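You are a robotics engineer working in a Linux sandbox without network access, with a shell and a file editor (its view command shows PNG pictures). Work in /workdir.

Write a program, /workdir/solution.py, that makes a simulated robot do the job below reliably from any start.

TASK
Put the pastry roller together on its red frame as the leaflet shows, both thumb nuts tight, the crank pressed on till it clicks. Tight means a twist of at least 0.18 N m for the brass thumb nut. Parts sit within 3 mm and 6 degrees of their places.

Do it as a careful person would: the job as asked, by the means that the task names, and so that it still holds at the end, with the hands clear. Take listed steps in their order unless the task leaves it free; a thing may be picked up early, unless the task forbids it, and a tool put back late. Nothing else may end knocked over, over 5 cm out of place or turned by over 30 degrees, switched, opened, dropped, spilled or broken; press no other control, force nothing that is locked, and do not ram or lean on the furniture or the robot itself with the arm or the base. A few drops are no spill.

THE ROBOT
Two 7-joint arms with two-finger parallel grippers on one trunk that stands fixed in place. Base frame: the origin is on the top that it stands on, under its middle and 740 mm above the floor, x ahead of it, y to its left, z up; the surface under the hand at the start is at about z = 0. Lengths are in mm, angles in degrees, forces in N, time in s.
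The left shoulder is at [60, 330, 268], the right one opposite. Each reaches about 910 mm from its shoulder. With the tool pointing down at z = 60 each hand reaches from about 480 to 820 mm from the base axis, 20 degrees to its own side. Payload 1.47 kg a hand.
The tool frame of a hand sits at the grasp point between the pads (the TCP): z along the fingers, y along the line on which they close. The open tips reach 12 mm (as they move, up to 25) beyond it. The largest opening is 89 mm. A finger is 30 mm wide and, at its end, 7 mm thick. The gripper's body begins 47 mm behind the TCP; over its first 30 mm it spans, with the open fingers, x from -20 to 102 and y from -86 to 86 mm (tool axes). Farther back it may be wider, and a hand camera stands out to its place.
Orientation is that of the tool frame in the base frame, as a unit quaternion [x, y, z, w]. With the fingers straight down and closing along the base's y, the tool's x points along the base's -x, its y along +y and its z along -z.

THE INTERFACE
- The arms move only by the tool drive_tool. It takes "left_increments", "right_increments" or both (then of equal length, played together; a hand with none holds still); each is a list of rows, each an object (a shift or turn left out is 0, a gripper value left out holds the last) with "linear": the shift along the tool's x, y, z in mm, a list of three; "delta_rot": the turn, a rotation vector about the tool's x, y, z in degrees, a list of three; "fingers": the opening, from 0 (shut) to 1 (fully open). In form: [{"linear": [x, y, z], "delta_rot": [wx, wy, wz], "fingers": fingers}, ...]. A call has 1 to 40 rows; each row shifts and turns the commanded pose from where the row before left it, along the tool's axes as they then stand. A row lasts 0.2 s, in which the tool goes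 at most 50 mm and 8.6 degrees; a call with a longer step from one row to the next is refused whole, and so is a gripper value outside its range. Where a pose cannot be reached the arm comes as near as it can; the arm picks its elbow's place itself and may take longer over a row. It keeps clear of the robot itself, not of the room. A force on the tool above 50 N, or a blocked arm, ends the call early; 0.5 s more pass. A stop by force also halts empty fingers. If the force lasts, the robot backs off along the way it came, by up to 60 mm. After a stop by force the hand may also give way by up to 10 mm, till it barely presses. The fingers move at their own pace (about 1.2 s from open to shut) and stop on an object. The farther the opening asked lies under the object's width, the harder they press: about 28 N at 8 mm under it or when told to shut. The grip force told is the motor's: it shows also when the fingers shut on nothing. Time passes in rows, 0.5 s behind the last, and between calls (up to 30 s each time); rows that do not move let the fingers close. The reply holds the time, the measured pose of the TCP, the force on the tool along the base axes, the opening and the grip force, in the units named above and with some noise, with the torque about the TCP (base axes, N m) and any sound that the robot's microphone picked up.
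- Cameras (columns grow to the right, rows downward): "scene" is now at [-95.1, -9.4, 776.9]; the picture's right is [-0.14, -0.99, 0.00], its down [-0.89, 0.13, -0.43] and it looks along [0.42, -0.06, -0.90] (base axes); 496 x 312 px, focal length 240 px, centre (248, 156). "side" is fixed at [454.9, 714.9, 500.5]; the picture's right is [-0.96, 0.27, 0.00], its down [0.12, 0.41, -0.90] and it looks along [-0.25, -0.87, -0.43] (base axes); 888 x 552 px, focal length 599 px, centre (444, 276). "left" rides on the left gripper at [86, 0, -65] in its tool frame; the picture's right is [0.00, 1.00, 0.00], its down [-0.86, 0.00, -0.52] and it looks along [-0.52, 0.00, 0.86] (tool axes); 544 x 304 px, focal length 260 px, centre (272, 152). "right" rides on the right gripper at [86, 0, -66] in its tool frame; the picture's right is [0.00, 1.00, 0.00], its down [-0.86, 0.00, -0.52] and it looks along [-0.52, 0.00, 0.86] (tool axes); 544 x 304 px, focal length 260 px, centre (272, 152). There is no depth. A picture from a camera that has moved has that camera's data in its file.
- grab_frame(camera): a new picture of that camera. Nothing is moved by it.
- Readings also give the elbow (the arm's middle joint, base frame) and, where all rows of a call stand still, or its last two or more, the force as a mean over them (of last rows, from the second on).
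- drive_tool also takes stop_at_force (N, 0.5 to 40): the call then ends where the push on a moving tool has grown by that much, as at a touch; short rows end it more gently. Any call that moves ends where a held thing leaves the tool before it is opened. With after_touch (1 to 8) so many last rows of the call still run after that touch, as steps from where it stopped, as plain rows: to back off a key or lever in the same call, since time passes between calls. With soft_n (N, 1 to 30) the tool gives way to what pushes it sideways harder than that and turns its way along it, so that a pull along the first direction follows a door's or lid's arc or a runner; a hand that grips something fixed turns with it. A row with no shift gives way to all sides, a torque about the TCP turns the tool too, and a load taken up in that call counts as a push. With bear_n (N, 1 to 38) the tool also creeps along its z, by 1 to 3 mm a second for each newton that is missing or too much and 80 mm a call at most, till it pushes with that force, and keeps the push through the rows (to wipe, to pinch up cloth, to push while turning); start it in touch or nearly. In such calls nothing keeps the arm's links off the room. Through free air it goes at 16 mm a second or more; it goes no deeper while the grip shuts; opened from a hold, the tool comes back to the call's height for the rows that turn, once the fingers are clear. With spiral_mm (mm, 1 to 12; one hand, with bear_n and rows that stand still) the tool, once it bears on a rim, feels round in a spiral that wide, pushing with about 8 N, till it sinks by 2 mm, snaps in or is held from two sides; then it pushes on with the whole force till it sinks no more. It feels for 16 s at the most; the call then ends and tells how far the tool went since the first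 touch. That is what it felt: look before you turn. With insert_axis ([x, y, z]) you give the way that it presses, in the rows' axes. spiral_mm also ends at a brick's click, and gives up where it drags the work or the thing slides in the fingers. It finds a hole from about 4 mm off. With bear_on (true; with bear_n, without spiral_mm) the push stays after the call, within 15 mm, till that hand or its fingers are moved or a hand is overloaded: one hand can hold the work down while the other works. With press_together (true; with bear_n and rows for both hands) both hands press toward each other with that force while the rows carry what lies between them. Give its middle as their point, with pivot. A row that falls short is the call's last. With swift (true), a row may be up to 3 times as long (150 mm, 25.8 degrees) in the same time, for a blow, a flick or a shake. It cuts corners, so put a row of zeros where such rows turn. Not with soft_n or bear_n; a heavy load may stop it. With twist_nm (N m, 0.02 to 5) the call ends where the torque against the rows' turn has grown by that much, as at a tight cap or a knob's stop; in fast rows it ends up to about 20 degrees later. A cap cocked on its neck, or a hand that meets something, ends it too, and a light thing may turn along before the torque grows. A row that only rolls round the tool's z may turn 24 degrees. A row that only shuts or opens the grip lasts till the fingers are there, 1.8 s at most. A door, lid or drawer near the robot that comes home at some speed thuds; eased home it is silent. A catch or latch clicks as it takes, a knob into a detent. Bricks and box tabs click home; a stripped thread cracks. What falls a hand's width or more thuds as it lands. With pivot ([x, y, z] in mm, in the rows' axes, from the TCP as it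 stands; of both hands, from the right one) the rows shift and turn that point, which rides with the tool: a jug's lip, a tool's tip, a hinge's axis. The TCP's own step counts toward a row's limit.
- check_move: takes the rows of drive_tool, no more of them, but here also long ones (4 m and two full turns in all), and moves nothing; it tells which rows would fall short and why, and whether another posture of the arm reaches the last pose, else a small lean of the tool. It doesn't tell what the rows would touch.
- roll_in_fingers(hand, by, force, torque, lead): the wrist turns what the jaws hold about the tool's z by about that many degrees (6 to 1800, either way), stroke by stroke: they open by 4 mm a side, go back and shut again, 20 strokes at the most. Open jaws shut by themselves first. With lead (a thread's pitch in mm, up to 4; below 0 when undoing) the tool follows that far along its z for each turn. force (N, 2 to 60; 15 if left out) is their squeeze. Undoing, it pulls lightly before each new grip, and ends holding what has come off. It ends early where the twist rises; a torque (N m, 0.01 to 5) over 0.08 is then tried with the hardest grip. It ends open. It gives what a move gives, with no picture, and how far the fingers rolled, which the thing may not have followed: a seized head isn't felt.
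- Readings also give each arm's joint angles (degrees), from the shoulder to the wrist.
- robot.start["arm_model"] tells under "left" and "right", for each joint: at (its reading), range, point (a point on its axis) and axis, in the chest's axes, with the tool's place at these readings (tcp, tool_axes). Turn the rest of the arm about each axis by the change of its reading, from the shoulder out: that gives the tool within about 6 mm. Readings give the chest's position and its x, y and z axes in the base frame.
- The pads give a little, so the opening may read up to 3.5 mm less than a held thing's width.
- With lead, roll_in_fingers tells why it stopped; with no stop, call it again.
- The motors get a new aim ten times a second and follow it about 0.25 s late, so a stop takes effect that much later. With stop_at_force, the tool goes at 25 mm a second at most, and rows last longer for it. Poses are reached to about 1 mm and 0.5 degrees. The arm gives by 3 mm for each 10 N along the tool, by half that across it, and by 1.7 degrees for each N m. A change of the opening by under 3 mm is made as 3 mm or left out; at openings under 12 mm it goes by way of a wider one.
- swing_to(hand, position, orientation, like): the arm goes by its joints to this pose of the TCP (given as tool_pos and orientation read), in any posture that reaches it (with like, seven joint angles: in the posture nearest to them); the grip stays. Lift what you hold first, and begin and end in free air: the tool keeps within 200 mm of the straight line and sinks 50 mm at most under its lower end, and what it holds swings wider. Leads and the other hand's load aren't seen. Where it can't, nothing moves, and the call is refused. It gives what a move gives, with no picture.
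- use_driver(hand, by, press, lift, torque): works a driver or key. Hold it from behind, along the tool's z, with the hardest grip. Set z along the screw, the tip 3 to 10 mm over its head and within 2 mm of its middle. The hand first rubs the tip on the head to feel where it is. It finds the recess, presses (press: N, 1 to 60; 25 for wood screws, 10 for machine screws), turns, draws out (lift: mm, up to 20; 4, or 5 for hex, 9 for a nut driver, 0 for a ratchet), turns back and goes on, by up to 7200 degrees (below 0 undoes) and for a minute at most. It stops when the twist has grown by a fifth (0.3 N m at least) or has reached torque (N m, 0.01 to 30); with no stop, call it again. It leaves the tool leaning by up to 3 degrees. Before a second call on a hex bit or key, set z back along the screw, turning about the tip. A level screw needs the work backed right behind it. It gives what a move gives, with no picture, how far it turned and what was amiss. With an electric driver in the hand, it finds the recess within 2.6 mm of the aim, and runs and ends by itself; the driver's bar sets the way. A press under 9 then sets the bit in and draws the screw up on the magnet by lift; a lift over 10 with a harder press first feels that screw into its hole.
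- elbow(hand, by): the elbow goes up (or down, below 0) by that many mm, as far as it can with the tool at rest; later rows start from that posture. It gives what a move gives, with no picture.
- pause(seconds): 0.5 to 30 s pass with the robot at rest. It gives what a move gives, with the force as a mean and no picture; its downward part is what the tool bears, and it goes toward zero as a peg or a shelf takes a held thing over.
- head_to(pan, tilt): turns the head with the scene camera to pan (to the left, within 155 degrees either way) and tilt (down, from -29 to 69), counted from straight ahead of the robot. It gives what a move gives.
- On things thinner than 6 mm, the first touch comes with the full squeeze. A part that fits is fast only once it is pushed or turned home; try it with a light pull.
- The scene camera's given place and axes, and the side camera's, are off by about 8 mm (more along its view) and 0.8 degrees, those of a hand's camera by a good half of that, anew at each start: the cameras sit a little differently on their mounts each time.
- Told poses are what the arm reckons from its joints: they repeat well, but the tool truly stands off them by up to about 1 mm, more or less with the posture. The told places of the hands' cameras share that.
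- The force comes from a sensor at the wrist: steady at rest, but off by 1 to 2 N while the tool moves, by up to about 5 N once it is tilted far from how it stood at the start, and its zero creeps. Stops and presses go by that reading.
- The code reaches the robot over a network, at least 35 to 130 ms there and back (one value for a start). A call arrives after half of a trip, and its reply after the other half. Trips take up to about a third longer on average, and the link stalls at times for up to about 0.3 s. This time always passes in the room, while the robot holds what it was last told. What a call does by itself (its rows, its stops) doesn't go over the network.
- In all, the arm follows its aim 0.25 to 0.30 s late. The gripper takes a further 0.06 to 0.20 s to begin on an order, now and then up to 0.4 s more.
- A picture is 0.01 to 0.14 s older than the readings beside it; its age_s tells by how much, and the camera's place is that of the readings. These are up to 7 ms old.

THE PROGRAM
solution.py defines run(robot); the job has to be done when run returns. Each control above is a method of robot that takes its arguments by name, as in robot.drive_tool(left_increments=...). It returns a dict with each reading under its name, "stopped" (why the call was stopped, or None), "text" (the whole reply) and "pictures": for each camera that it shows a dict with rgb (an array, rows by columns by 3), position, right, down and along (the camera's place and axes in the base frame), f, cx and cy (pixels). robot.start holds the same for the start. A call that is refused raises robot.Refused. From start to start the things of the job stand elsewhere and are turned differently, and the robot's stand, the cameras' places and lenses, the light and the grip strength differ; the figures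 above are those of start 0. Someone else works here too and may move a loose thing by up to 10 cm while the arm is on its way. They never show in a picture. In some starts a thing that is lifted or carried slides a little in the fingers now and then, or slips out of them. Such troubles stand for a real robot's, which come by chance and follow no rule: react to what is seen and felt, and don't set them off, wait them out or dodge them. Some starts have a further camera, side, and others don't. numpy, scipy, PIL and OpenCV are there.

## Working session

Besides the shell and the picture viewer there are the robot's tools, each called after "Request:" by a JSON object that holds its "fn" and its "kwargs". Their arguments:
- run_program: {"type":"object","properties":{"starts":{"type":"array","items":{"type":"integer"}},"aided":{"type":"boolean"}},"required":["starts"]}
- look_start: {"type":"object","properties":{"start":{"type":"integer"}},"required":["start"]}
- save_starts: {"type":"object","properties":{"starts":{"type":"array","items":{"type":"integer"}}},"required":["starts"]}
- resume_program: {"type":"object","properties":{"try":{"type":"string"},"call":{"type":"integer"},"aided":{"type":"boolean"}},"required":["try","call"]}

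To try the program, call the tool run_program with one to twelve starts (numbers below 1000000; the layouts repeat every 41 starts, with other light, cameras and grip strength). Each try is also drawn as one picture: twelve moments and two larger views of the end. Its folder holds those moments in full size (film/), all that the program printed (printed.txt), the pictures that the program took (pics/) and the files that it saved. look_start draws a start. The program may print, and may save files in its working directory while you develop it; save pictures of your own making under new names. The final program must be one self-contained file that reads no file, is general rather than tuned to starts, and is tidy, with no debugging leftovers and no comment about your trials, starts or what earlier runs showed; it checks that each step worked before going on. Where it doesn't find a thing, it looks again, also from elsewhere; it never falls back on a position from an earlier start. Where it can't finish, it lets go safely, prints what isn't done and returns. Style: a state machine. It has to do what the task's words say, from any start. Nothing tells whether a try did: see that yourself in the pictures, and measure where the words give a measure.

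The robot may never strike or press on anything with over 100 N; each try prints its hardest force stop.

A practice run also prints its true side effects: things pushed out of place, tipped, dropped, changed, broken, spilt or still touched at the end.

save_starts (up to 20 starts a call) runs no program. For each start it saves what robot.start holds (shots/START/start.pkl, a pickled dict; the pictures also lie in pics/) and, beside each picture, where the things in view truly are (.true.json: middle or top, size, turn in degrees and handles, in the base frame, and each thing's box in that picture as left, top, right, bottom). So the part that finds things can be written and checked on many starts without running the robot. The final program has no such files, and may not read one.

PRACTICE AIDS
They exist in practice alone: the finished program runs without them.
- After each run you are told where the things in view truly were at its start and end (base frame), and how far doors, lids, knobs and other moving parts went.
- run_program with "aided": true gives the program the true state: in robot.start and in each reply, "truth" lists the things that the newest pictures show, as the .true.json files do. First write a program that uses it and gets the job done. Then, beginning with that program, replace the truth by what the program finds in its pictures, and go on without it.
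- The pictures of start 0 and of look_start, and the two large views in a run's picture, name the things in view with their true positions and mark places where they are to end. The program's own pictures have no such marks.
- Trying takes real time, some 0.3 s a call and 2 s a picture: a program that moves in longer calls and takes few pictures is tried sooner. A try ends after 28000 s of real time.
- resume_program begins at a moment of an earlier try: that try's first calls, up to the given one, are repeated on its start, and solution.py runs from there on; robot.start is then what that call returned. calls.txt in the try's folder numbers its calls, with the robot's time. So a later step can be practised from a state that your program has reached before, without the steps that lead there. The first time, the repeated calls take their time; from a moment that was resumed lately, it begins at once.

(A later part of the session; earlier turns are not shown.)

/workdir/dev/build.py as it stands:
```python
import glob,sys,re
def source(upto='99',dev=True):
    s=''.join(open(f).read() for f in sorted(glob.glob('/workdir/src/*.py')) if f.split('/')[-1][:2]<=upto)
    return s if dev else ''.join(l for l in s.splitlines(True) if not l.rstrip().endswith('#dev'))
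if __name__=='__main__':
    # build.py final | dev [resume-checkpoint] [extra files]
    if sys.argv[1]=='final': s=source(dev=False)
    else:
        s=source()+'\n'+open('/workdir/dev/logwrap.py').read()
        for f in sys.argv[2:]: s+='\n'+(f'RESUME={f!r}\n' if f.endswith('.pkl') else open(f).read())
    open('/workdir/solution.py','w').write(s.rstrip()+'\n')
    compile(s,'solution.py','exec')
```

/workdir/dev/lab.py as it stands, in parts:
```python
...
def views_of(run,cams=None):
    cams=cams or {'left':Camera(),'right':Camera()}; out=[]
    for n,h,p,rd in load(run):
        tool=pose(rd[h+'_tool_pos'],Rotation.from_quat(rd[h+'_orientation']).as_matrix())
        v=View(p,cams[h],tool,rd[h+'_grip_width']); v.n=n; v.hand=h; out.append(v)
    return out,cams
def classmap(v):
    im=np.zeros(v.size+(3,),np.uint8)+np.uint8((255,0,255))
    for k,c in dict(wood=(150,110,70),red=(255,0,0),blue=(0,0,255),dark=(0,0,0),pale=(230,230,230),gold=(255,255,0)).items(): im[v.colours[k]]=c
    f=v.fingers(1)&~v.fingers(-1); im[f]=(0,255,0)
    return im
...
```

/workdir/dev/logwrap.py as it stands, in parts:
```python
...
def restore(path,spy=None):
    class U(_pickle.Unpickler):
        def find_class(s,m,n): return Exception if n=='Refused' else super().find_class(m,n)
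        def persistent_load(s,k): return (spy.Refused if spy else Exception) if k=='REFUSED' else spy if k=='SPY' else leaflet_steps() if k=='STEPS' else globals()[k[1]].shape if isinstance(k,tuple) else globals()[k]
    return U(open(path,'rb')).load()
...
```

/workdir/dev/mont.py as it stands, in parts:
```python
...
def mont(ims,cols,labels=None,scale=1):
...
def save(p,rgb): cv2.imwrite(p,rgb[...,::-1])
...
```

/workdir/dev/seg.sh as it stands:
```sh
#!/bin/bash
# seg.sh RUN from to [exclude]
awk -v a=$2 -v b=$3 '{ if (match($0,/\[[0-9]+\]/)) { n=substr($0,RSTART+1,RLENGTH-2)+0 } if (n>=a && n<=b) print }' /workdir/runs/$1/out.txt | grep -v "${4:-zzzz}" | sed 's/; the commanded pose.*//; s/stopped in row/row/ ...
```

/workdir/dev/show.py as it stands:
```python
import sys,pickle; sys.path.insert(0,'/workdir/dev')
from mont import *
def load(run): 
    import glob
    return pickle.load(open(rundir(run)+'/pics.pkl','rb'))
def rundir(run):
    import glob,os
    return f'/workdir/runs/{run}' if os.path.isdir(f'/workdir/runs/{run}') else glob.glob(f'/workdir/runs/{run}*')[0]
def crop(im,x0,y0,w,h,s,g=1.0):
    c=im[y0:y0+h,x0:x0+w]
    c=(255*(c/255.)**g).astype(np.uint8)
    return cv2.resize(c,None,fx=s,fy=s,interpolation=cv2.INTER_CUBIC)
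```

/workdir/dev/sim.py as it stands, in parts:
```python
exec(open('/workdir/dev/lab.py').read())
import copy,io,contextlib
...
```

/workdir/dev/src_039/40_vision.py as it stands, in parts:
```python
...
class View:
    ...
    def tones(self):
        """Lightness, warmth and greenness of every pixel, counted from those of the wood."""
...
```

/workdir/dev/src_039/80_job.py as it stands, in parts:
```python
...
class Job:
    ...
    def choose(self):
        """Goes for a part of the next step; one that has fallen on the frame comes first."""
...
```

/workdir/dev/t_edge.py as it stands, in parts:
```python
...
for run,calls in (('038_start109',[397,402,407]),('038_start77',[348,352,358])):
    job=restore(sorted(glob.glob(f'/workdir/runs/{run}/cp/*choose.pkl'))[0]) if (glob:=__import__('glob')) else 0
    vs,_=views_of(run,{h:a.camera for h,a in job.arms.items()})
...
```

```bash
cd /workdir; dev/seg.sh 039_start55 236 345 "review\|sighting" 170
```

```text
 [237] at grasp [0.5 0.62 1. ] [0. 0.4 0.2]
[237] t=380 == grasp (upper left bearing block)
 [240] gripped 14.7 [0. 0.4 0.2] [0.53 0.25 0.06 0. 0. 0.02] [0.84 0. 0.42]
 [240] aside [0. 0. 0.]
 [243] load 14.7 [0.95 0.95] [-0.38 0.02 -0.38] [-0.38 0.02 -0.38]
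[243] t=385 == set_down (upper left bearing block)
 [244] travel left [235.93 167.93 95.35] 130
 [245] TEXT heard: thud
 [245] TEXT row 19 (left hand): the held thing left the tool
upper left bearing block: the left arm: row 19 (left hand): the held thing left the tool
[245] t=391 == recover (upper left bearing block)
upper left bearing block: it slipped out of the fingers
[247] t=393 == recover (upper left bearing block)
[247] t=393 == choose (upper left bearing block)
[247] t=393 == find (upper left bearing block)
 [248] travel left [208.97 204.39 216. ] 269
 [251] TEXT left hand out of reach, approached as far as the arm can: row 1
 [253] travel left [193.27 188.69 216. ] 216
[256] t=404 == choose (upper left bearing block)
 [256] try upper left bearing block True right 30.52 [ 74.39 150.08 15. ] [ 0. -0. -1.] 32 
 [259] check: right hand would fall short: row 21, 22, 23, 24, 25 (row 21: the arm would meet the other arm; short by 23.0 mm and 4.0 degrees; another posture of the arm 
 [260] check: right hand would fall short: row 21, 22, 23, 24, 25 (row 21: the arm would meet the other arm; short by 26.0 mm and 4.0 degrees; another posture of the arm 
 [261] travel right [ 74.39 150.08 148. ] 333
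[263] t=429 == approach (upper left bearing block)
 [264] confirm bearing block [ 74.05 151.06 14.98] [-0.34 0.98 -0.01 -0. -0. -0.95] [0.92 0.92 0.95 0.84 1. 0.97 1. ]
 [265] TEXT right hand out of reach, approached as far as the arm can: row 1 (row 1: the arm would meet the other arm; short by 22.0 mm and 0.0 degrees)
upper left bearing block: the right arm: a pose is out of reach
[265] t=430 == recover (upper left bearing block)
 [266] TEXT right hand out of reach, approached as far as the arm can: row 7 (row 7: the arm would meet the other arm; short by 5.0 mm and 0.0 degrees)
[266] t=432 == choose (upper left bearing block)
 [266] try upper left bearing block True right 32.18 [ 74.05 151.06 15. ] [ 0. -0. -1.] 32 
 [267] check: right hand would fall short: row 2, 3, 4 (row 2: the arm would meet the other arm; short by 21.0 mm and 1.0 degrees; another posture of the arm reaches the 
 [268] check: right hand would fall short: row 2, 3, 4 (row 2: the arm would meet the other arm; short by 11.0 mm and 1.0 degrees; another posture of the arm reaches the 
 [269] check: right hand would fall short: row 3 (row 3: the arm would meet the other arm; short by 3.0 mm and 0.0 degrees; another posture of the arm reaches the last po
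 [270] check: right hand would fall short: row 4 (row 4: the arm would meet the other arm; short by 3.0 mm and 0.0 degrees; another posture of the arm reaches the last po
 [271] travel right [ 74.05 151.06 148. ] 340
[272] t=438 == approach (upper left bearing block)
 [273] confirm bearing block [ 73.92 151.34 14.9 ] [-0.14 0.29 -0.05 -0. -0. 0.02] [0.96 0.96 0.97 0.89 1. 0.97 1. ]
 [275] confirm bearing block [ 73.89 151.18 14.73] [-0.01 -0.09 -0.17 -0. -0. 0.02] [0.88 0.88 0.95 0.8 1. 0.98 1. ]
 [277] at grasp [ 0.21 0.91 -0.4 ] [-0.1 -0.1 0.1]
[277] t=444 == grasp (upper left bearing block)
 [280] gripped 14.0 [ 0. -0.3 0.3] [ 0.61 -0.38 -0.01 -0. -0. -0.02] [0.86 0.34 0.39]
 [280] aside [0. 0. 0.]
 [283] load 14.0 [0.87 0.87] [-0.23 0.55 -0.96] [-0.23 0.55 -0.96]
[283] t=448 == offer (upper left bearing block)
 [284] travel right [289.84 59.98 250.41] 130
 [286] load 14.0 [0.87 0.87] [-0.32 0.6 -0.85] [-0.32 0.6 -0.85]
 [288] load 14.0 [0.83 0.83] [-0.22 0.5 -0.84] [-0.22 0.5 -0.84]
 [288] target [-0.27 0.05 0.03 -0. 0. 0.08] [0.88 0.62]
 [289] aim [ 0.83 0.28 -0.14] [0.08 0.2 0.12]
 [290] aim [0.93 0.68 0.26] [0.08 0.2 0.12]
[290] t=458 == lower (upper left bearing block)
 [291] sink 46.26 [0.53 0.48] [-0.1 -0.3 -0.4] [ 0.04 -0.03 0.01] True
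 [292] sink 4.86 [0.63 0.28] [ 0. -0.2 -0.2] [ 0.04 -0.02 0.01] True
 [293] sink -0.24 [0.43 0.48] [-1. -1.7 2.7] [ 0.01 -0.06 -0.02] True
[295] t=468 == withdraw_from_part (upper left bearing block)
[297] t=471 == inspect (upper left bearing block)
 [298] on frame 0.13 [-0.21 0.51 0.13 0.33 -0. 0.4 ] [0.87 0.93 0.63 0.97 0.78]
[298] t=471 == choose (upper right bearing block)
 [298] try upper right bearing block False left 19.33 [152.15 246.63 15. ] [-0.45 -0.42 -0.79] 73.5 
 [299] travel right [ 300. -700. 330.] 207
 [301] TEXT right hand out of reach, approached as far as the arm can: row 1
 [303] travel left [212.53 301.73 110.35] 330
[304] t=488 == approach (upper right bearing block)
 [305] confirm bearing block [151.08 244.83 14.11] [-0.64 -1.38 -0.46 -0. 0. -1.07] [0.74 0.74 0.72 0.43 1. 0.96 1. ]
 [307] confirm bearing block [150.8 245.15 14.2 ] [-0.44 0.03 -0.69 0. 0. 0.06] [0.74 0.74 0.73 0.6 1. 0.98 1. ]
 [308] TEXT left hand out of reach, approached as far as the arm can: row 3 (row 3: the arm would meet the robot's body; short by 5.0 mm and 0.0 degrees)
upper right bearing block: the fingers met something on the way down
[308] t=490 == recover (upper right bearing block)
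[309] t=494 == choose (upper right bearing block)
[309] t=494 == find (upper right bearing block)
 [310] travel left [166.77 245.28 216. ] 130
 [312] TEXT left hand out of reach, approached as far as the arm can: row 1
 [314] travel left [151.07 229.58 216. ] 280
[317] t=504 == choose (upper right bearing block)
 [317] try upper right bearing block False left 19.55 [152.54 246.38 15. ] [-0.65 -0.58 -0.5 ] 73.5 
 [318] travel left [233.79 319.06 77.7 ] 340
 [320] TEXT left hand out of reach, approached as far as the arm can: row 1
[321] t=514 == approach (upper right bearing block)
 [322] confirm bearing block [152.26 246.24 14.42] [-0.15 -0.04 -0.29 -0. 0. -0.79] [0.75 0.75 0.77 0.54 1. 0.95 1. ]
 [324] confirm bearing block [152.38 246.18 14.16] [ 0.01 -0.13 -0.55 -0. 0. 0.07] [0.86 0.86 0.83 0.63 1. 0.97 1. ]
 [325] TEXT left hand out of reach, approached as far as the arm can: row 5 (row 5: the arm would meet the robot's body; short by 5.0 mm and 0.0 degrees)
upper right bearing block: the fingers met something on the way down
[325] t=517 == recover (upper right bearing block)
[326] t=520 == choose (upper right bearing block)
[326] t=520 == find (upper right bearing block)
 [327] travel left [168.09 246.21 216. ] 130
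 [330] TEXT left hand out of reach, approached as far as the arm can: row 1
 [332] TEXT left hand out of reach, approached as far as the arm can: row 1
 [334] travel left [152.39 230.51 216. ] 280
[337] t=537 == choose (upper right bearing block)
 [337] try upper right bearing block False left 32.95 [152.78 246.7 15. ] [-0.41 0.46 -0.79] 33.5 
 [338] travel left [199.09 194.52 114.04] 280
[339] t=541 == approach (upper right bearing block)
 [340] confirm bearing block [151.8 248.16 14.39] [-0.72 1.13 -0.29 -0. -0. -0.55] [0.81 0.81 0.76 0.64 1. 0.97 0.91]
 [342] confirm bearing block [151.16 248.7 14.27] [-0.5 0.45 -0.55 -0. -0. 0.18] [0.66 0.92 0.87 0.7 1. 0.5 1. ]
 [344] at grasp [ 0.06 0.38 -0.3 ] [-0.1 0.4 0.4]
[344] t=547 == grasp (upper right bearing block)
```

```bash
cd /workdir; dev/seg.sh 039_start46 355 525 | grep confirm; python3 dev/v.py 039_start46 "[358,385,412,454,494,516,518,366,362]" 3 1.0; cat src/45_find.py
```

```text
 [358] confirm thumb nut [209.76 -61.98 8.45] [-0.71 -0.22 -0.1 -0. 0. -0. ] [0.26 0.57 0.65 0.71 1. 0.17 1. ]
 [385] confirm thumb nut [ 210.7 -107.55 8.46] [-0.75 -1.23 -0.09 0. 0. 0. ] [0.26 0.55 0.62 0.7 1. 0.17 1. ]
 [412] confirm thumb nut [ 222.19 -146.41 8.46] [-0.2 -0.94 -0.09 -0. 0. -0. ] [0.24 0.52 0.58 0.73 1. 0.17 1. ]
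 [454] confirm thumb nut [222.14 -64.46 8.45] [-0.79 -0.53 -0.1 0. 0. -0. ] [0.29 0.57 0.66 0.64 1. 0.19 1. ]
 [494] confirm thumb nut [ 212.24 -102.42 8.45] [-1.51 -0.44 -0.1 -0. 0. 0. ] [0.23 0.5 0.67 0.59 1. 0.16 1. ]
 [516] confirm thumb nut [ 212.11 -102.6 8.47] [-1.14 -2.06 -0.09 0. 0. 0. ] [0.61 0.61 0.45 0.75 1. 0.51 1. ]
 [518] confirm thumb nut [ 211.92 -102.36 8.37] [-0.07 0.21 -0.23 0. 0. 0. ] [0.78 0.78 0.71 0.73 1. 0.95 1. ]


# ---------------------------------------------------------------- finding things

ON_TOP = np.array([8.0, 8.0, 0.3, 0.0, 0.0, 12.0])
ASKEW = np.array([8.0, 8.0, 8.0, 8.0, 8.0, 12.0])


class Stencil:
    """A thing in one of its stances as seen from above, for a quick search through a picture.

    It has points on the level edges, with their headings, and points of each colour.  They are
    counted from an anchor, which has the first colour.
    """

    def __init__(self, kind, stance):
        self.colour, mark = kind.marks[0]
        anchor = carry(stance, mark.solids[0].hull().mean(0))
        self.height, self.place, self.pitch = anchor[2], shift(*-anchor) @ stance, kind.size ** 0.75 / 8
        points, tangents, _, shows = kind.shape.edges(carry(inverse(self.place), 2000 * Z), 2.0)
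        points, tangents = carry(self.place, points), tangents @ stance[:3, :3].T
        level = shows & (np.abs(tangents[:, 2]) < 0.6)
        points, tangents = points[level], tangents[level]
        rarity = np.cumsum(np.sum(np.abs(tangents @ tangents.T) > 0.7, 1) ** -0.6)
        chosen = np.searchsorted(rarity, along(72, 1) * rarity[-1])
        self.points, self.headings = points[chosen], heading_of(tangents[chosen])
        self.marks = [(colour, carry(self.place, np.random.default_rng(0).choice(mark.cloud(4.0), 24)))
                      for colour, mark in kind.marks]

    def spots(self, view, coloured, level, wanted):
        """Where the anchor may be, judging by the colour."""
        points = view.ground(np.argwhere(coloured)[:, ::-1], level + self.height)
        cells = np.round(points[norm(points - view.eye[:3, 3]) < 600] / self.pitch) @ (1, 1j, 0)
        spots = np.outer(np.unique(cells), (1, -1j, 0)).real * self.pitch + (level + self.height) * Z
        return spots[wanted(spots)]

    def guesses(self, view, level, wanted):
        """Places at which the stencil suits the picture, each with a score."""
        clear = ~view.fingers(3 if view.camera.calibrated else 14)
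        distances = np.pad(np.where(clear, view.edge_distances, 99), ((0, 0), (1, 1), (1, 1)), constant_values=99)
        coloured = {colour: np.pad(grown(view.colours[colour], round(self.pitch / 2)) & clear, 1)
                    for colour, _ in self.marks}
        spots, found = self.spots(view, grown(view.colours[self.colour], 1) & clear, level, wanted), []
        to_eye = inverse(view.eye)
        local = carry(to_eye, spots).astype(np.float32)

        def pixels(origins, offsets):
            x, y, depth = origins.T[..., None] + (to_eye[:3, :3] @ offsets.T).astype(np.float32)[:, None]
            scale = view.focal / np.maximum(depth, 12)
            return tuple(np.clip(side * scale + centre + 1.5, 0, size + 1).astype(np.int32)
                         for side, centre, size in zip((y, x), view.centre[::-1].tolist(), view.size))

        for yaw in 360 * along(2 * np.pi * norm(self.points).max(), 1.7 * self.pitch):
            filled = np.min([coloured[colour][pixels(local, carry(spin(Z * yaw), points))].mean(1)
                             for colour, points in self.marks], 0)
            some = np.flatnonzero(filled > 0.4)
            ways = np.round((self.headings + yaw) / HEADING_STEP).astype(int) % len(distances)
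            misses = distances[(ways, *pixels(local[some], carry(spin(Z * yaw), self.points)))]
            leeway = 1 + 0.8 * self.pitch * view.focal / local[some, 2:]
            scores = np.maximum(1 - (misses / leeway) ** 2, 0).mean(1) * np.minimum(filled[some] + 0.3, 1)
            found += [(scores[k], flat(*spots[some[k]], yaw) @ self.place)
                      for k in np.argsort(-scores)[:12] if scores[k] > 0.3]
        return found


@functools.cache
def stencils(kind):
    return [Stencil(kind, stance) for stance in kind.stances]


def guesses(view, kind, fallen, level, wanted):
    """The most likely places of a kind of thing in one view."""
    kept = []
    for stencil in stencils(kind) if fallen else stencils(kind)[:1]:
        spots = []
        for _, place in sorted(stencil.guesses(view, level, wanted), key=lambda guess: -guess[0]):
            spot = carry(place, kind.shape.middle)
            close = [other for at, other in spots if norm(spot - at) < 0.4 * kind.size]
            if len(close) < 3 and len(spots) < 12 and all(kind.gap(place, other) > kind.size / 8 for other in close):
                spots.append((spot, place))
        kept += [place for _, place in spots]
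    return kept


class Sighting:
    """A thing fitted to views from a guess, and how well they bear it out.

    The likeness goes by the edges.  The merit also asks that it has its colour and stands apart
    from its ground, and the proof that most of it shows.
    """

    def __init__(self, kind, guess, views, slack=ON_TOP, others=(), **options):
        self.kind = kind
        self.fit = Fit(kind.shape, guess, views, slack, others=others, **options)
        self.place = self.fit.place
        self.spot = carry(self.place, kind.shape.middle)
        inside, beside = np.zeros((len(kind.marks), 2)), np.zeros(2)
        for view in views:
            clear, whole = ~view.fingers(3), view.paint(kind.shape, self.place)
            for other, at in others:
                if norm(carry(at, other.middle) - view.eye[:3, 3]) < norm(self.spot - view.eye[:3, 3]):
                    clear &= ~view.paint(other, at)
            cores = [grown(view.paint(mark, self.place), -1) & clear for _, mark in kind.marks]
            inside += [(view.colours[colour][core].sum(), core.sum()) for (colour, _), core in zip(kind.marks, cores)]
            if cores[0].any():
                rim = grown(whole, 5) & ~grown(whole, 2) & clear
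                unlike = norm((view.tones[rim] - np.median(view.tones[cores[0]], 0)) / (0.3, 0.2, 0.1)) > 1
                beside += np.maximum(view.colours["wood"][rim], 0.65 * unlike).sum(), rim.sum()
        self.filled, self.apart = np.min((inside[:, 0] + 1) / (inside[:, 1] + 2)), (beside[0] + 3) / (beside[1] + 3)
        edges = (1 - kind.inner) * self.fit.support + kind.inner * self.fit.detail
        coloured = min(1.0, self.filled / (0.7 if kind.marks[0][0] in ("dark", "blue") else 0.45))
        self.likeness = edges * (0.7 + 0.3 * min(1.0, self.filled / 0.45))
        self.merit = edges * coloured * min(1.0, self.apart / 0.75)
        self.proof = self.merit * min(1.0, self.fit.seen / 0.85)


def showing(views, shape, place):
    """The views that hold most of a shape."""
    return [view for view in views if view.within(view.project(carry(place, shape.corners))).mean() > 0.5]


def overlap(one, two):
    """Whether two things, each with a kind and a place, claim the same piece of the top."""
    first, second = ({*map(tuple, carry(thing.place, thing.kind.cloud)[:, :2] // 5)} for thing in (one, two))
    return len(first & second) > 0.2 * min(len(first), len(second))


def search(kind, views, fallen=False, level=0.0, wanted=lambda spots: spots[:, 0] > -100, others=(), slack=ON_TOP):
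    """Sightings of a kind of thing at different spots, the best first; a fallen one may lie any way."""
    first = [Sighting(kind, guess, [view], others=others, reaches=(6, 4, 2.5, 1.5))
             for view in views for guess in guesses(view, kind, fallen, level, wanted)]
    kept = []
    for sighting in sorted(first, key=lambda found: -found.proof):
        if sighting.proof > 0.3 and sum(norm(sighting.spot - other.spot) < 30 for other in kept) < 3:
            kept.append(sighting)
    found = []
    for sighting in kept:
        fitting = [view for view in showing(views, kind.shape, sighting.place) if view.camera.calibrated]
        if fitting:
            reaches = (8, 6, 4, 2.5, 1.5, 1.5)[0 if slack is ASKEW else 2:]
            sighting = Sighting(kind, sighting.place, fitting, slack, others, reaches=reaches)
        if fallen and len(fitting) > 1 and sighting.merit < 0.6:
            leaning = Sighting(kind, sighting.place, fitting, ASKEW / 2, others)
            sighting = leaning if leaning.merit > sighting.merit + 0.15 else sighting
        found.append(sighting)
    found.sort(key=lambda sighting: -sighting.merit)
    return [one for k, one in enumerate(found) if not any(overlap(one, two) for two in found[:k])]


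def calibrate(rough, views):
    """Fits the frame and the cameras' mounts together; gives the frame's sighting."""
    cameras = [camera for camera in {view.camera for view in views} if sum(view.camera is camera for view in views) > 1]
    slack, rough = (30, 30, 0, 0, 0, 8), shift(z=-rough[2, 3]) @ rough
    body = Fit(FRAME_BODY, rough, views, slack, reaches=(24, 16, 10, 6, 4, 3), cameras=cameras, colour="red").place
    both_ways = [body @ shift(*FRAME_BODY.middle) @ spin(Z * yaw) @ shift(*-FRAME_BODY.middle) for yaw in (0, 180)]
    pins = [Fit(FRAME_PINS, place, views, (1, 1, 1, 0, 0, 0.3), reaches=(3, 2, 1.5)) for place in both_ways]
    place = both_ways[np.argmax([fit.support for fit in pins])]
    for camera in cameras:
        camera.calibrated = True
    return Sighting(FRAME, place, views, slack, reaches=(4, 2.5, 1.5, 1.5, 1.5), cameras=cameras, margin=4)
```

View /workdir/pics/a.png

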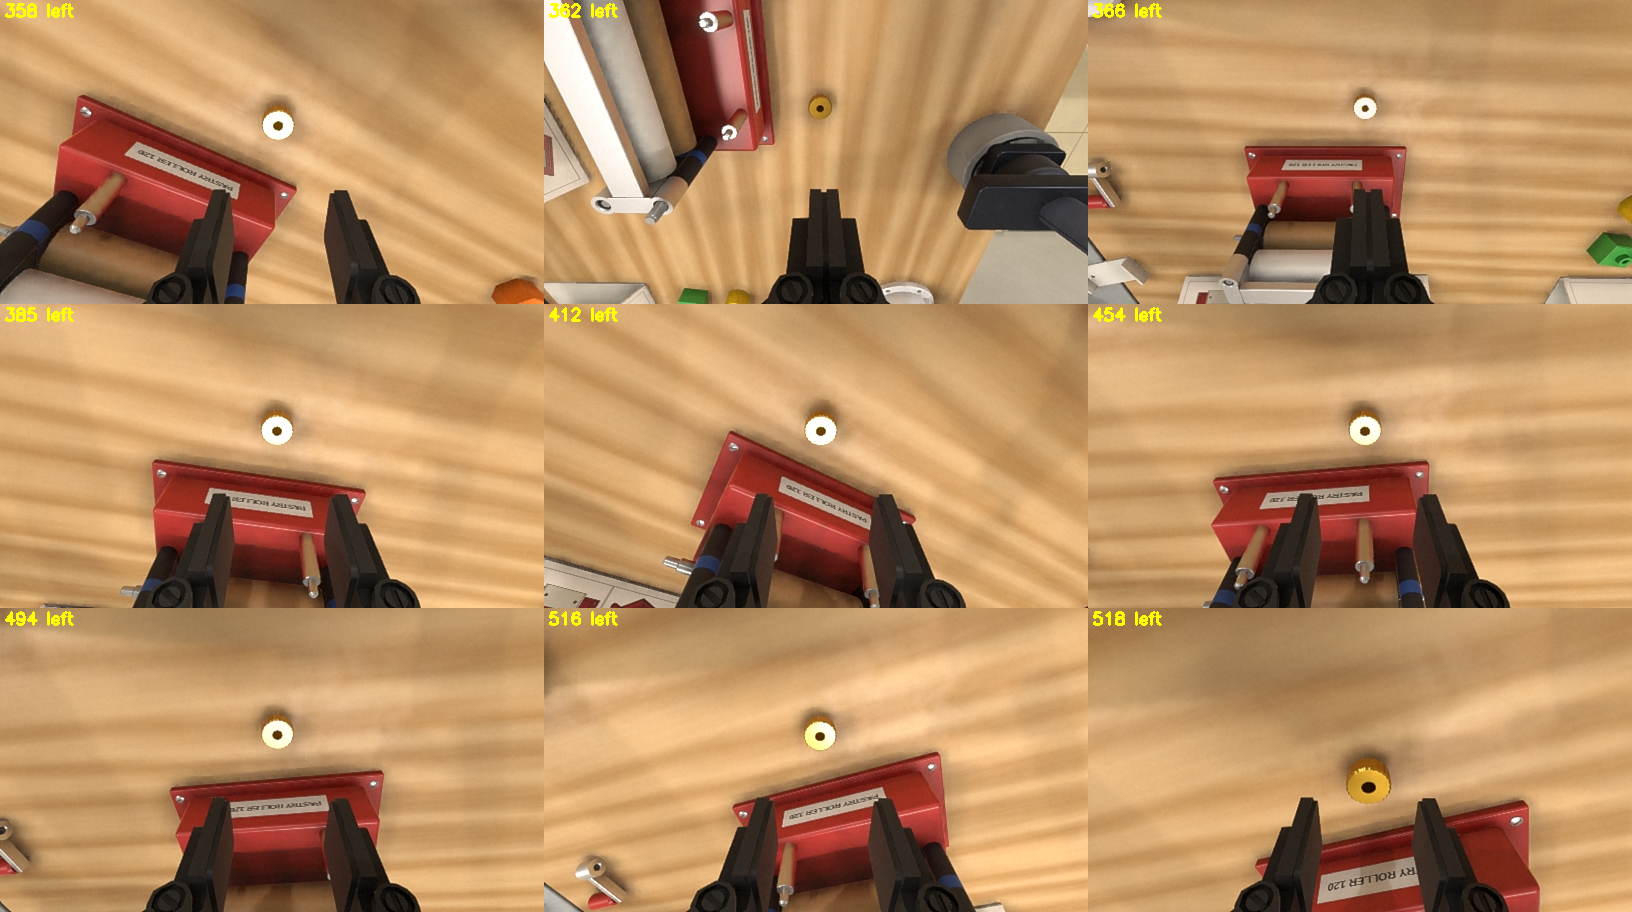

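```bash
cd /workdir; cat src/40_vision.py
```

```text
# ---------------------------------------------------------------- pictures

CAMERA_IN_TOOL = pose((86.3, 0, -66), np.array([[0, 1, 0], [-0.8566, 0, -0.516], [-0.516, 0, 0.8566]]).T)
MOUNT_SLACK = np.array([3.0, 3.0, 6.0, 0.6, 0.6, 0.6])
HEADING_STEP = 15


class Camera:
    """What is learnt about a hand camera: how it truly sits, and how the wooden top looks in it."""

    def __init__(self):
        self.error = np.zeros(6)
        self.calibrated = False
        self.wood = None


def grown(mask, pixels):
    size = 2 * abs(pixels) + 1
    change = cv2.dilate if pixels > 0 else cv2.erode
    return change(mask.astype(np.uint8), cv2.getStructuringElement(cv2.MORPH_ELLIPSE, (size, size))) > 0


def sample(image, pixels):
    pixels = pixels.astype(np.float32)
    return cv2.remap(image, pixels[..., 0], pixels[..., 1], cv2.INTER_LINEAR, borderMode=cv2.BORDER_REPLICATE)


class View:
    """One picture of a hand camera."""

    def __init__(self, picture, camera, tool, opening):
        self.focal, self.centre = picture["f"], np.array([picture["cx"], picture["cy"]]) - 0.5
        self.rgb = np.asarray(picture["rgb"])
        self.size = self.rgb.shape[:2]
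        self.camera, self.tool, self.opening = camera, tool, opening
        self.load = []

    @property
    def eye(self):
        return self.tool @ CAMERA_IN_TOOL @ nudge(self.camera.error)

    def project(self, points):
        local = carry(inverse(self.eye), points)
        return local[..., :2] / np.maximum(local[..., 2:], 12.0) * self.focal + self.centre

    def ground(self, pixels, height):
        """Where the rays of pixels meet a level plane."""
        eye = self.eye
        rays = (np.asarray(pixels, float) - self.centre) / self.focal @ eye[:3, :2].T + eye[:3, 2]
        return eye[:3, 3] + rays * (height - eye[2, 3]) / np.minimum(rays[..., 2:], -0.05)

    def within(self, pixels, rim=2):
        return np.all((pixels >= rim) & (pixels <= np.array(self.size[::-1]) - 1 - rim), -1)

    def paint(self, shape, place):
        """The mask of the pixels that a shape covers."""
        mask = np.zeros(self.size, np.uint8)
        corners = np.round(np.clip(self.project(carry(place, shape.hull)), -9000, 9000) * 8).astype(np.int32)
        for outline in np.split(corners, shape.splits):
            cv2.fillConvexPoly(mask, cv2.convexHull(outline), 1, shift=3)
        return mask > 0

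    def roots(self):
        return np.sqrt(self.rgb.astype(np.float32) + 6)

    def tones(self):
        """Lightness, warmth and greenness of every pixel, counted from those of the wood."""
        red, green, blue = np.log(cv2.GaussianBlur(self.rgb.astype(np.float32), (0, 0), 0.7) + 8).transpose(2, 0, 1)
        tones = np.stack([(red + green) / 2, red - blue, green - (red + blue) / 2], 2)
        some = tones[::4, ::4]
        if self.camera.wood is None:
            ahead = self.ground(np.mgrid[:self.size[0]:4, :self.size[1]:4][::-1].transpose(1, 2, 0), 0)[..., 0]
            self.camera.wood = np.median(some[(ahead > 100) & (ahead < 430) & (some[..., 1] > 0.15)], 0)
        wooden = np.all(np.abs(some - self.camera.wood) < (0.8, 0.17, 0.06), 2)
        return tones - (np.median(some[wooden], 0) if wooden.mean() > 0.04 else self.camera.wood).astype(np.float32)

    def colours(self):
        """Masks of the pixels of each colour."""
        light, warm, green = self.tones.transpose(2, 0, 1)
        red, blue = (green < -0.22) & (warm > -0.25), warm < -0.92
        dark = ((light < -0.3) & (warm < -0.2) & (light + 2 * warm < -1.05) | (light + warm < -0.95)) & ~blue & ~red
        pale = (warm < -0.27) & (light > -0.75) & ~blue & ~red
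        gold = (green > 0.11) & (warm > -0.3) | (light > 0.36) & (green > 0.0) & (warm < -0.12)
        wood = ~(red | blue | dark | pale | gold) & (warm < 0.45)
        glare = (light > 0.36) & grown(gold, 7)
        return {"red": red, "blue": blue, "dark": dark, "pale": pale, "gold": gold | glare, "wood": wood}

    def edge_distances(self):
        """For each heading on the table, how many pixels it is to the nearest edge that runs that way."""
        smooth = cv2.GaussianBlur(self.roots, (0, 0), 0.9)
        vivid = 2 * smooth - smooth.mean(2, keepdims=True)
        slopes = np.stack([cv2.Sobel(vivid, cv2.CV_32F, *order) for order in ((1, 0), (0, 1))], 3)
        slopes = np.take_along_axis(slopes, norm(slopes).argmax(2)[..., None, None], 2)[:, :, 0]
        across, down = (100 * slopes).astype(np.int16).transpose(2, 0, 1).copy()
        rows, columns = np.nonzero(cv2.Canny(across, down, 130, 230, L2gradient=True))
        pixels, tangents = np.column_stack([columns, rows]), unit(slopes[rows, columns, ::-1] * (-1, 1))
        headings = heading_of(self.ground(pixels + tangents, 0) - self.ground(pixels, 0))
        distances = []
        for heading in range(0, 180, HEADING_STEP):
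            elsewhere = np.ones(self.size, np.uint8)
            elsewhere[rows, columns] = np.abs((headings - heading + 90) % 180 - 90) > 20
            distances.append(cv2.distanceTransform(elsewhere, cv2.DIST_L2, 3))
        return np.array(distances)

    def fingers(self, margin):
        """The mask of the hand's own fingers, with a margin in pixels."""
        return grown(self.paint(Shape(finger_solids(self.opening)), self.tool), margin)

    def seek_edges(self, pixels, normals, reach, colour=None):
        """How far along its normal the nearest strong edge lies from each pixel, and its contrast.

        With a colour, only the borders of that colour count as edges.
        """
        image = self.roots if colour is None else np.dstack([self.colours[colour].astype(np.float32) * 2] * 3)
        steps = np.arange(-reach - 1, reach + 1.01, 0.5)
        line, aside = pixels[:, None] + steps[:, None] * normals[:, None], normals[:, None, ::-1] * (-1, 1)
        profile = sum(sample(image, line + side * aside) for side in (-1, 0, 1)) / 3
        change, steps = profile[:, 2:] - profile[:, :-2], steps[1:-1]
        grey = change.mean(2, keepdims=True)
        contrast = np.sqrt(grey[..., 0] ** 2 + 4 * np.mean((change - grey) ** 2, 2)).astype(float)
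        peaks = (contrast[:, 1:-1] >= contrast[:, 2:]) & (contrast[:, 1:-1] > contrast[:, :-2])
        merit = peaks * contrast[:, 1:-1] * np.exp(-0.5 * (steps[1:-1] / (0.6 * reach)) ** 2)
        rows, best = np.arange(len(pixels)), merit.argmax(1) + 1
        before, peak, after = (contrast[rows, best + k] for k in (-1, 0, 1))
        fine = np.clip(0.25 * (before - after) / np.minimum(before - 2 * peak + after, -1e-6), -0.5, 0.5)
        return steps[best] + fine, np.where(merit.max(1) > 0, peak, 0.0)


# ---------------------------------------------------------------- fitting shapes to pictures

class Edges:
    """The edges of a shape that show in a view, and the edges of the picture that lie next to them."""

    def __init__(self, shape, place, view, blocked, others, reach, colour):
        eye = view.eye
        distance = norm(carry(place, shape.middle) - eye[:3, 3])
        step = 2.0 ** np.clip(round(math.log2(3.0 * distance / view.focal)), 0, 2)
        points, tangents, out, shows = shape.edges(carry(inverse(place), eye[:3, 3]), step)
        points, tangents, self.outline = carry(place, points), tangents @ place[:3, :3].T, norm(out) > 0
        pixels = view.project(points)
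        self.expected = np.sum(shows & self.outline)
        shows &= (self.outline | (colour is None)) & view.within(pixels, 3) & (carry(inverse(eye), points)[:, 2] > 30)
        shows[shows] = ~blocked[tuple(np.round(pixels[shows]).astype(int).T[::-1])]
        for other, at in [*others, *view.load]:
            shows[shows] = ~other.hides(carry(inverse(at), points[shows]), carry(inverse(at), eye[:3, 3]))
        self.points, self.pixels, self.outline = points[shows], pixels[shows], self.outline[shows]
        self.normals = unit(view.project(self.points + 0.1 * tangents[shows]) - self.pixels)[:, ::-1] * (-1, 1)
        self.local = carry(inverse(eye), self.points)
        rate = view.focal / self.local[:, 2:]
        depthward = -np.sum(self.normals * self.local[:, :2], 1, keepdims=True) / self.local[:, 2:]
        self.slope = rate * np.hstack([self.normals, depthward])
        self.offsets, self.contrast = (view.seek_edges(self.pixels, self.normals, reach, colour) if shows.any()
                                       else np.zeros((2, 0)))
        self.view = view

    def by_pose(self, pivot):
        """How the edges move in the picture as the shape is nudged about a pivot."""
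        slope = self.slope @ (inverse(pivot) @ self.view.eye)[:3, :3].T
        return np.hstack([slope, np.radians(np.cross(carry(inverse(pivot), self.points), slope))])

    def by_mount(self):
        return -np.hstack([self.slope, np.radians(np.cross(self.local, self.slope))])


class Fit:
    """Moves a shape till its edges lie on those of the pictures.

    The slack tells how far it may be shifted along and turned about the pivot's axes.  The
    others are shapes that may hide it.  The given cameras' mounts are fitted too.
    """

    def __init__(self, shape, guess, views, slack, pivot=None, others=(), reaches=(4, 2.5, 1.5, 1.5), cameras=(),
                 margin=2, colour=None):
        pivot = shift(*carry(guess, shape.middle)) if pivot is None else pivot
        slack = np.concatenate([np.maximum(slack, 1e-4)] + [MOUNT_SLACK] * len(cameras))
        state = np.concatenate([np.zeros(6)] + [camera.error for camera in cameras])
        masks = [view.fingers(margin if view.camera.calibrated else 14) for view in views]
        self.place = guess
        for reach in reaches:
            self.edges = [Edges(shape, self.place, view, mask, others, reach, colour)
                          for view, mask in zip(views, masks)]
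            slopes = np.vstack([np.hstack([edges.by_pose(pivot @ shift(*state[:3]))]
                                          + [edges.by_mount() * (edges.view.camera is camera) for camera in cameras])
                                for edges in self.edges])
            offsets, contrast, outline = (np.concatenate([getattr(edges, name) for edges in self.edges])
                                          for name in ("offsets", "contrast", "outline"))
            trust = np.clip((contrast - 0.15) / 0.6, 0, 1) * np.where(outline, 1.0, 0.5) / 0.8 ** 2
            change = np.zeros(len(state))
            for _ in range(8):
                weighted = slopes.T * (trust / (1 + ((offsets - slopes @ change) / (0.3 * reach)) ** 2))
                change = np.linalg.solve(weighted @ slopes + np.diag(slack ** -2.0),
                                         weighted @ offsets - state / slack ** 2)
            state += change
            self.place = pivot @ nudge(state[:6]) @ inverse(pivot) @ guess
            for k, camera in enumerate(cameras):
                camera.error = state[6 * k + 6:6 * k + 12].copy()
        met = np.clip((contrast - 0.15) / 0.3, 0, 1) * np.exp(-((offsets - slopes @ change) / 0.9) ** 4)
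        self.moved = state[:6]
        self.seen = outline.sum() / max(sum(edges.expected for edges in self.edges), 1)
        self.support = met[outline].sum() / (outline.sum() + 2)
        self.detail = met[~outline].sum() / ((~outline).sum() + 2)
```

```bash
cd /workdir; cat > dev/t_c.py <<'E'
exec(open('/workdir/dev/lab.py').read())
import glob,re
for d in sorted(glob.glob('/workdir/runs/03[1289]_*')):
    L=open(d+'/out.txt').read().splitlines()
    for k,l in enumerate(L):
        if 'confirm' in l:
            v=[float(x) for x in re.findall(r'\[([^\]]*)\]',l)[-1].split()]
            first='approach' in L[k-1]
            if len(v)==7 and (first and v[0]<0.55 or not first and v[0]<0.4): print(d[-12:],'1st' if first else '2nd',re.sub(' +',' ',l.split('[')[1]+l.split('[')[2])[:60],v,'| next',L[k+1].strip()[:40] if 'confirm' not in L[k+1] else 'on')
run='039_start46'
job=restore(sorted(glob.glob(f'/workdir/runs/{run}/cp/*choose.pkl'))[0])
vs,_=views_of(run,{h:a.camera for h,a in job.arms.items()}); ims=[]
for v in vs:
    if v.n in (358,385,516,366):
        ims+=[cv2.resize(im[90:160,240:310],None,fx=5,fy=5,interpolation=cv2.INTER_NEAREST) for im in (v.rgb,classmap(v))]
        print(v.rgb[125,268],v.tones[125,268],v.rgb[125,250],v.camera.wood)
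save('/workdir/pics/a.png',mont(ims,4,['']*8,1.0))
E
python3 dev/t_c.py
```

```text
/031_start25 2nd 278] confirm white roller 286.07 -252.05 17.7 ]  [0.02, 0.03, 0.49, 0.21, 1.0, 0.18, 0.96] | next [279] t=425 == choose (white roller)
/031_start26 1st 438] confirm thumb nut 410.47 -223.29 8.62]  [0.5, 0.5, 0.61, 0.41, 1.0, 0.92, 0.93] | next on
/031_start29 2nd 110] confirm wooden roller 258.62 -410.81 17.69]  [0.0, 0.02, 0.38, 0.2, 0.95, 0.0, 1.0] | next [111] t=181 == choose (wooden roller)
/031_start29 1st 357] confirm thumb nut 237.73 13.74 8.47]  [0.52, 0.52, 0.55, 0.55, 1.0, 0.97, 1.0] | next on
/031_start32 2nd 149] confirm spacer 459.27 293.76 4.48]  [0.0, 0.0, 0.49, 0.45, 1.0, 0.0, 1.0] | next [150] t=239 == choose (left spacer)
/031_start34 2nd 337] confirm white roller 309.46 -290.16 17.78]  [0.03, 0.03, 0.47, 0.22, 1.0, 0.38, 0.89] | next [338] t=530 == choose (white roller)
/032_start36 1st 497] confirm bridge 259.91 -351.51 27.6 ]  [0.43, 0.74, 0.9, 0.78, 1.0, 0.22, 0.82] | next [498] t=787 == choose (bridge)
/032_start36 1st 558] confirm bridge 247.13 -362.72 27.39]  [0.07, 0.15, 0.14, 0.26, 1.0, 0.16, 0.91] | next [559] t=926 == choose (bridge)
/032_start36 1st 688] confirm bridge 260.51 -351.56 27.87]  [0.42, 0.74, 0.88, 0.82, 1.0, 0.21, 0.82] | next [689] t=1193 == choose (bridge)
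/032_start36 1st 859] confirm bridge 262.21 -348.28 27.59]  [0.21, 0.41, 0.46, 0.6, 1.0, 0.2, 0.84] | next [860] t=1496 == choose (bridge)
/032_start37 1st 456] confirm bridge 500.48 -442.66 11.99]  [0.01, 0.04, 0.04, 0.08, 1.0, 0.07, 0.96] | next [457] t=740 == choose (bridge)
/032_start37 1st 674] confirm bridge 495.21 -436.4 11.98]  [0.0, 0.03, 0.04, 0.06, 1.0, 0.05, 0.96] | next [675] t=1120 == choose (bridge)
/032_start37 1st 781] confirm bridge 512.79 -439.48 12.01]  [0.06, 0.13, 0.15, 0.19, 1.0, 0.16, 0.9] | next [782] t=1318 == choose (bridge)
/032_start39 2nd 682] confirm thumb nut 263.61 90.8 8.6 ]  [0.0, 0.0, 0.46, 0.39, 1.0, 0.0, 1.0] | next [683] t=1166 == choose (right thumb nut)
/032_start39 1st 752] confirm thumb nut 324.01 78.13 12.46]  [0.45, 0.45, 0.7, 0.21, 1.0, 0.88, 0.98] | next [753] t=1268 == choose (right thumb nut)
/032_start39 1st 781] confirm thumb nut 352.27 111.68 12.42]  [0.4, 0.4, 0.63, 0.2, 1.0, 0.93, 0.99] | next [782] t=1323 == choose (right thumb nut)
/032_start39 1st 795] confirm thumb nut 448.68 410.54 12.61]  [0.39, 0.39, 0.46, 0.28, 1.0, 0.93, 0.95] | next [796] t=1343 == choose (right thumb nut)
/032_start39 1st 808] confirm thumb nut 357.57 110.52 8.63]  [0.47, 0.47, 0.47, 0.4, 1.0, 0.63, 0.94] | next [809] t=1366 == choose (right thumb nut)
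/032_start39 1st 822] confirm thumb nut 271.28 328.58 12.57]  [0.06, 0.18, 0.28, 0.18, 1.0, 0.19, 0.46] | next [823] t=1387 == choose (right thumb nut)
/032_start39 1st 862] confirm thumb nut 450.17 416.52 8.7 ]  [0.38, 0.38, 0.61, 0.12, 1.0, 1.0, 0.97] | next [863] t=1464 == choose (right thumb nut)
/032_start39 1st 882] confirm thumb nut 402.53 189.28 8.55]  [0.52, 0.52, 0.76, 0.29, 1.0, 0.91, 1.0] | next on
/032_start39 1st 927] confirm thumb nut 359.2 -309.2 8.58]  [0.5, 0.5, 0.72, 0.29, 1.0, 0.91, 1.0] | next on
/032_start60 1st 712] confirm thumb nut 409.49 -141.17 8.58]  [0.5, 0.5, 0.56, 0.44, 1.0, 0.74, 0.89] | next on
/032_start60 2nd 714] confirm thumb nut 409.2 -141.12 8.53]  [0.32, 0.32, 0.49, 0.37, 1.0, 0.74, 0.84] | next [716] at grasp [-0.57  0.06  0.37] [0.3 
/032_start60 1st 733] confirm thumb nut 439.47 9.39 8.49]  [0.49, 0.49, 0.6, 0.34, 1.0, 0.9, 1.0] | next [734] t=1262 == choose (right thumb nut)
038_start104 2nd 336] confirm bridge 405.99 26.22 11.34]  [0.0, 0.01, 0.45, 0.39, 0.96, 0.0, 1.0] | next [337] t=485 == choose (bridge)
038_start109 1st 523] confirm bridge 643.63 47.96 12.01]  [0.52, 0.52, 0.46, 0.78, 1.0, 0.73, 0.86] | next on
038_start109 2nd 525] confirm bridge 642.76 49.55 11.91]  [0.35, 0.41, 0.39, 0.73, 0.96, 0.54, 0.65] | next [526] TEXT stopped in row 8 (right hand)
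038_start109 1st 543] confirm bridge 643.75 47.92 12.37]  [0.51, 0.51, 0.45, 0.75, 1.0, 0.76, 0.83] | next on
038_start109 2nd 545] confirm bridge 643.74 47.88 12.22]  [0.24, 0.29, 0.38, 0.52, 0.94, 0.59, 0.63] | next [546] t=1016 == choose (bridge)
038_start109 1st 692] confirm bridge 518.14 -303.22 11.9 ]  [0.29, 0.33, 0.32, 0.16, 1.0, 0.68, 0.67] | next [693] t=1278 == choose (bridge)
/038_start71 2nd 107] confirm wooden roller 354.25 -162.07 17.64]  [0.0, 0.01, 0.45, 0.3, 0.91, 0.0, 1.0] | next [108] t=195 == choose (wooden roller)
/038_start71 1st 401] confirm thumb nut 401.74 164.71 8.43]  [0.38, 0.61, 0.76, 0.64, 1.0, 0.24, 1.0] | next [402] t=613 == choose (left thumb nut)
/038_start77 2nd 343] confirm bridge 500.25 173.49 12.21]  [0.0, 0.01, 0.42, 0.4, 0.98, 0.0, 0.99] | next [344] t=531 == choose (bridge)
/039_start46 2nd 156] confirm spacer 387.07 71.24 4.49]  [0.0, 0.0, 0.49, 0.47, 1.0, 0.0, 1.0] | next [157] t=269 == choose (left spacer)
/039_start46 1st 358] confirm thumb nut 209.76 -61.98 8.45]  [0.26, 0.57, 0.65, 0.71, 1.0, 0.17, 1.0] | next [359] t=555 == choose (left thumb nut)
/039_start46 1st 385] confirm thumb nut 210.7 -107.55 8.46]  [0.26, 0.55, 0.62, 0.7, 1.0, 0.17, 1.0] | next [386] t=605 == choose (left thumb nut)
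/039_start46 1st 412] confirm thumb nut 222.19 -146.41 8.46]  [0.24, 0.52, 0.58, 0.73, 1.0, 0.17, 1.0] | next [413] t=654 == choose (left thumb nut)
/039_start46 1st 454] confirm thumb nut 222.14 -64.46 8.45]  [0.29, 0.57, 0.66, 0.64, 1.0, 0.19, 1.0] | next [455] t=741 == choose (left thumb nut)
/039_start46 1st 494] confirm thumb nut 212.24 -102.42 8.45]  [0.23, 0.5, 0.67, 0.59, 1.0, 0.16, 1.0] | next [495] t=812 == choose (left thumb nut)
/039_start48 2nd 414] confirm thumb nut 335.26 72.57 8.49]  [0.0, 0.12, 0.54, 0.52, 1.0, 0.0, 0.86] | next [415] t=659 == choose (left thumb nut)
[255 254 255] [ 0.33 -0.62 -0.07] [227 182 134] [5.2  0.6  0.06]
[223 182 136] [ 0.14 -0.13 -0.03] [223 180 132] [5.2  0.6  0.06]
[255 255 255] [ 0.28 -0.6  -0.07] [221 175 123] [5.2  0.6  0.06]
[255 255 179] [ 0.26 -0.25  0.11] [206 157 104] [5.2  0.6  0.06]
```

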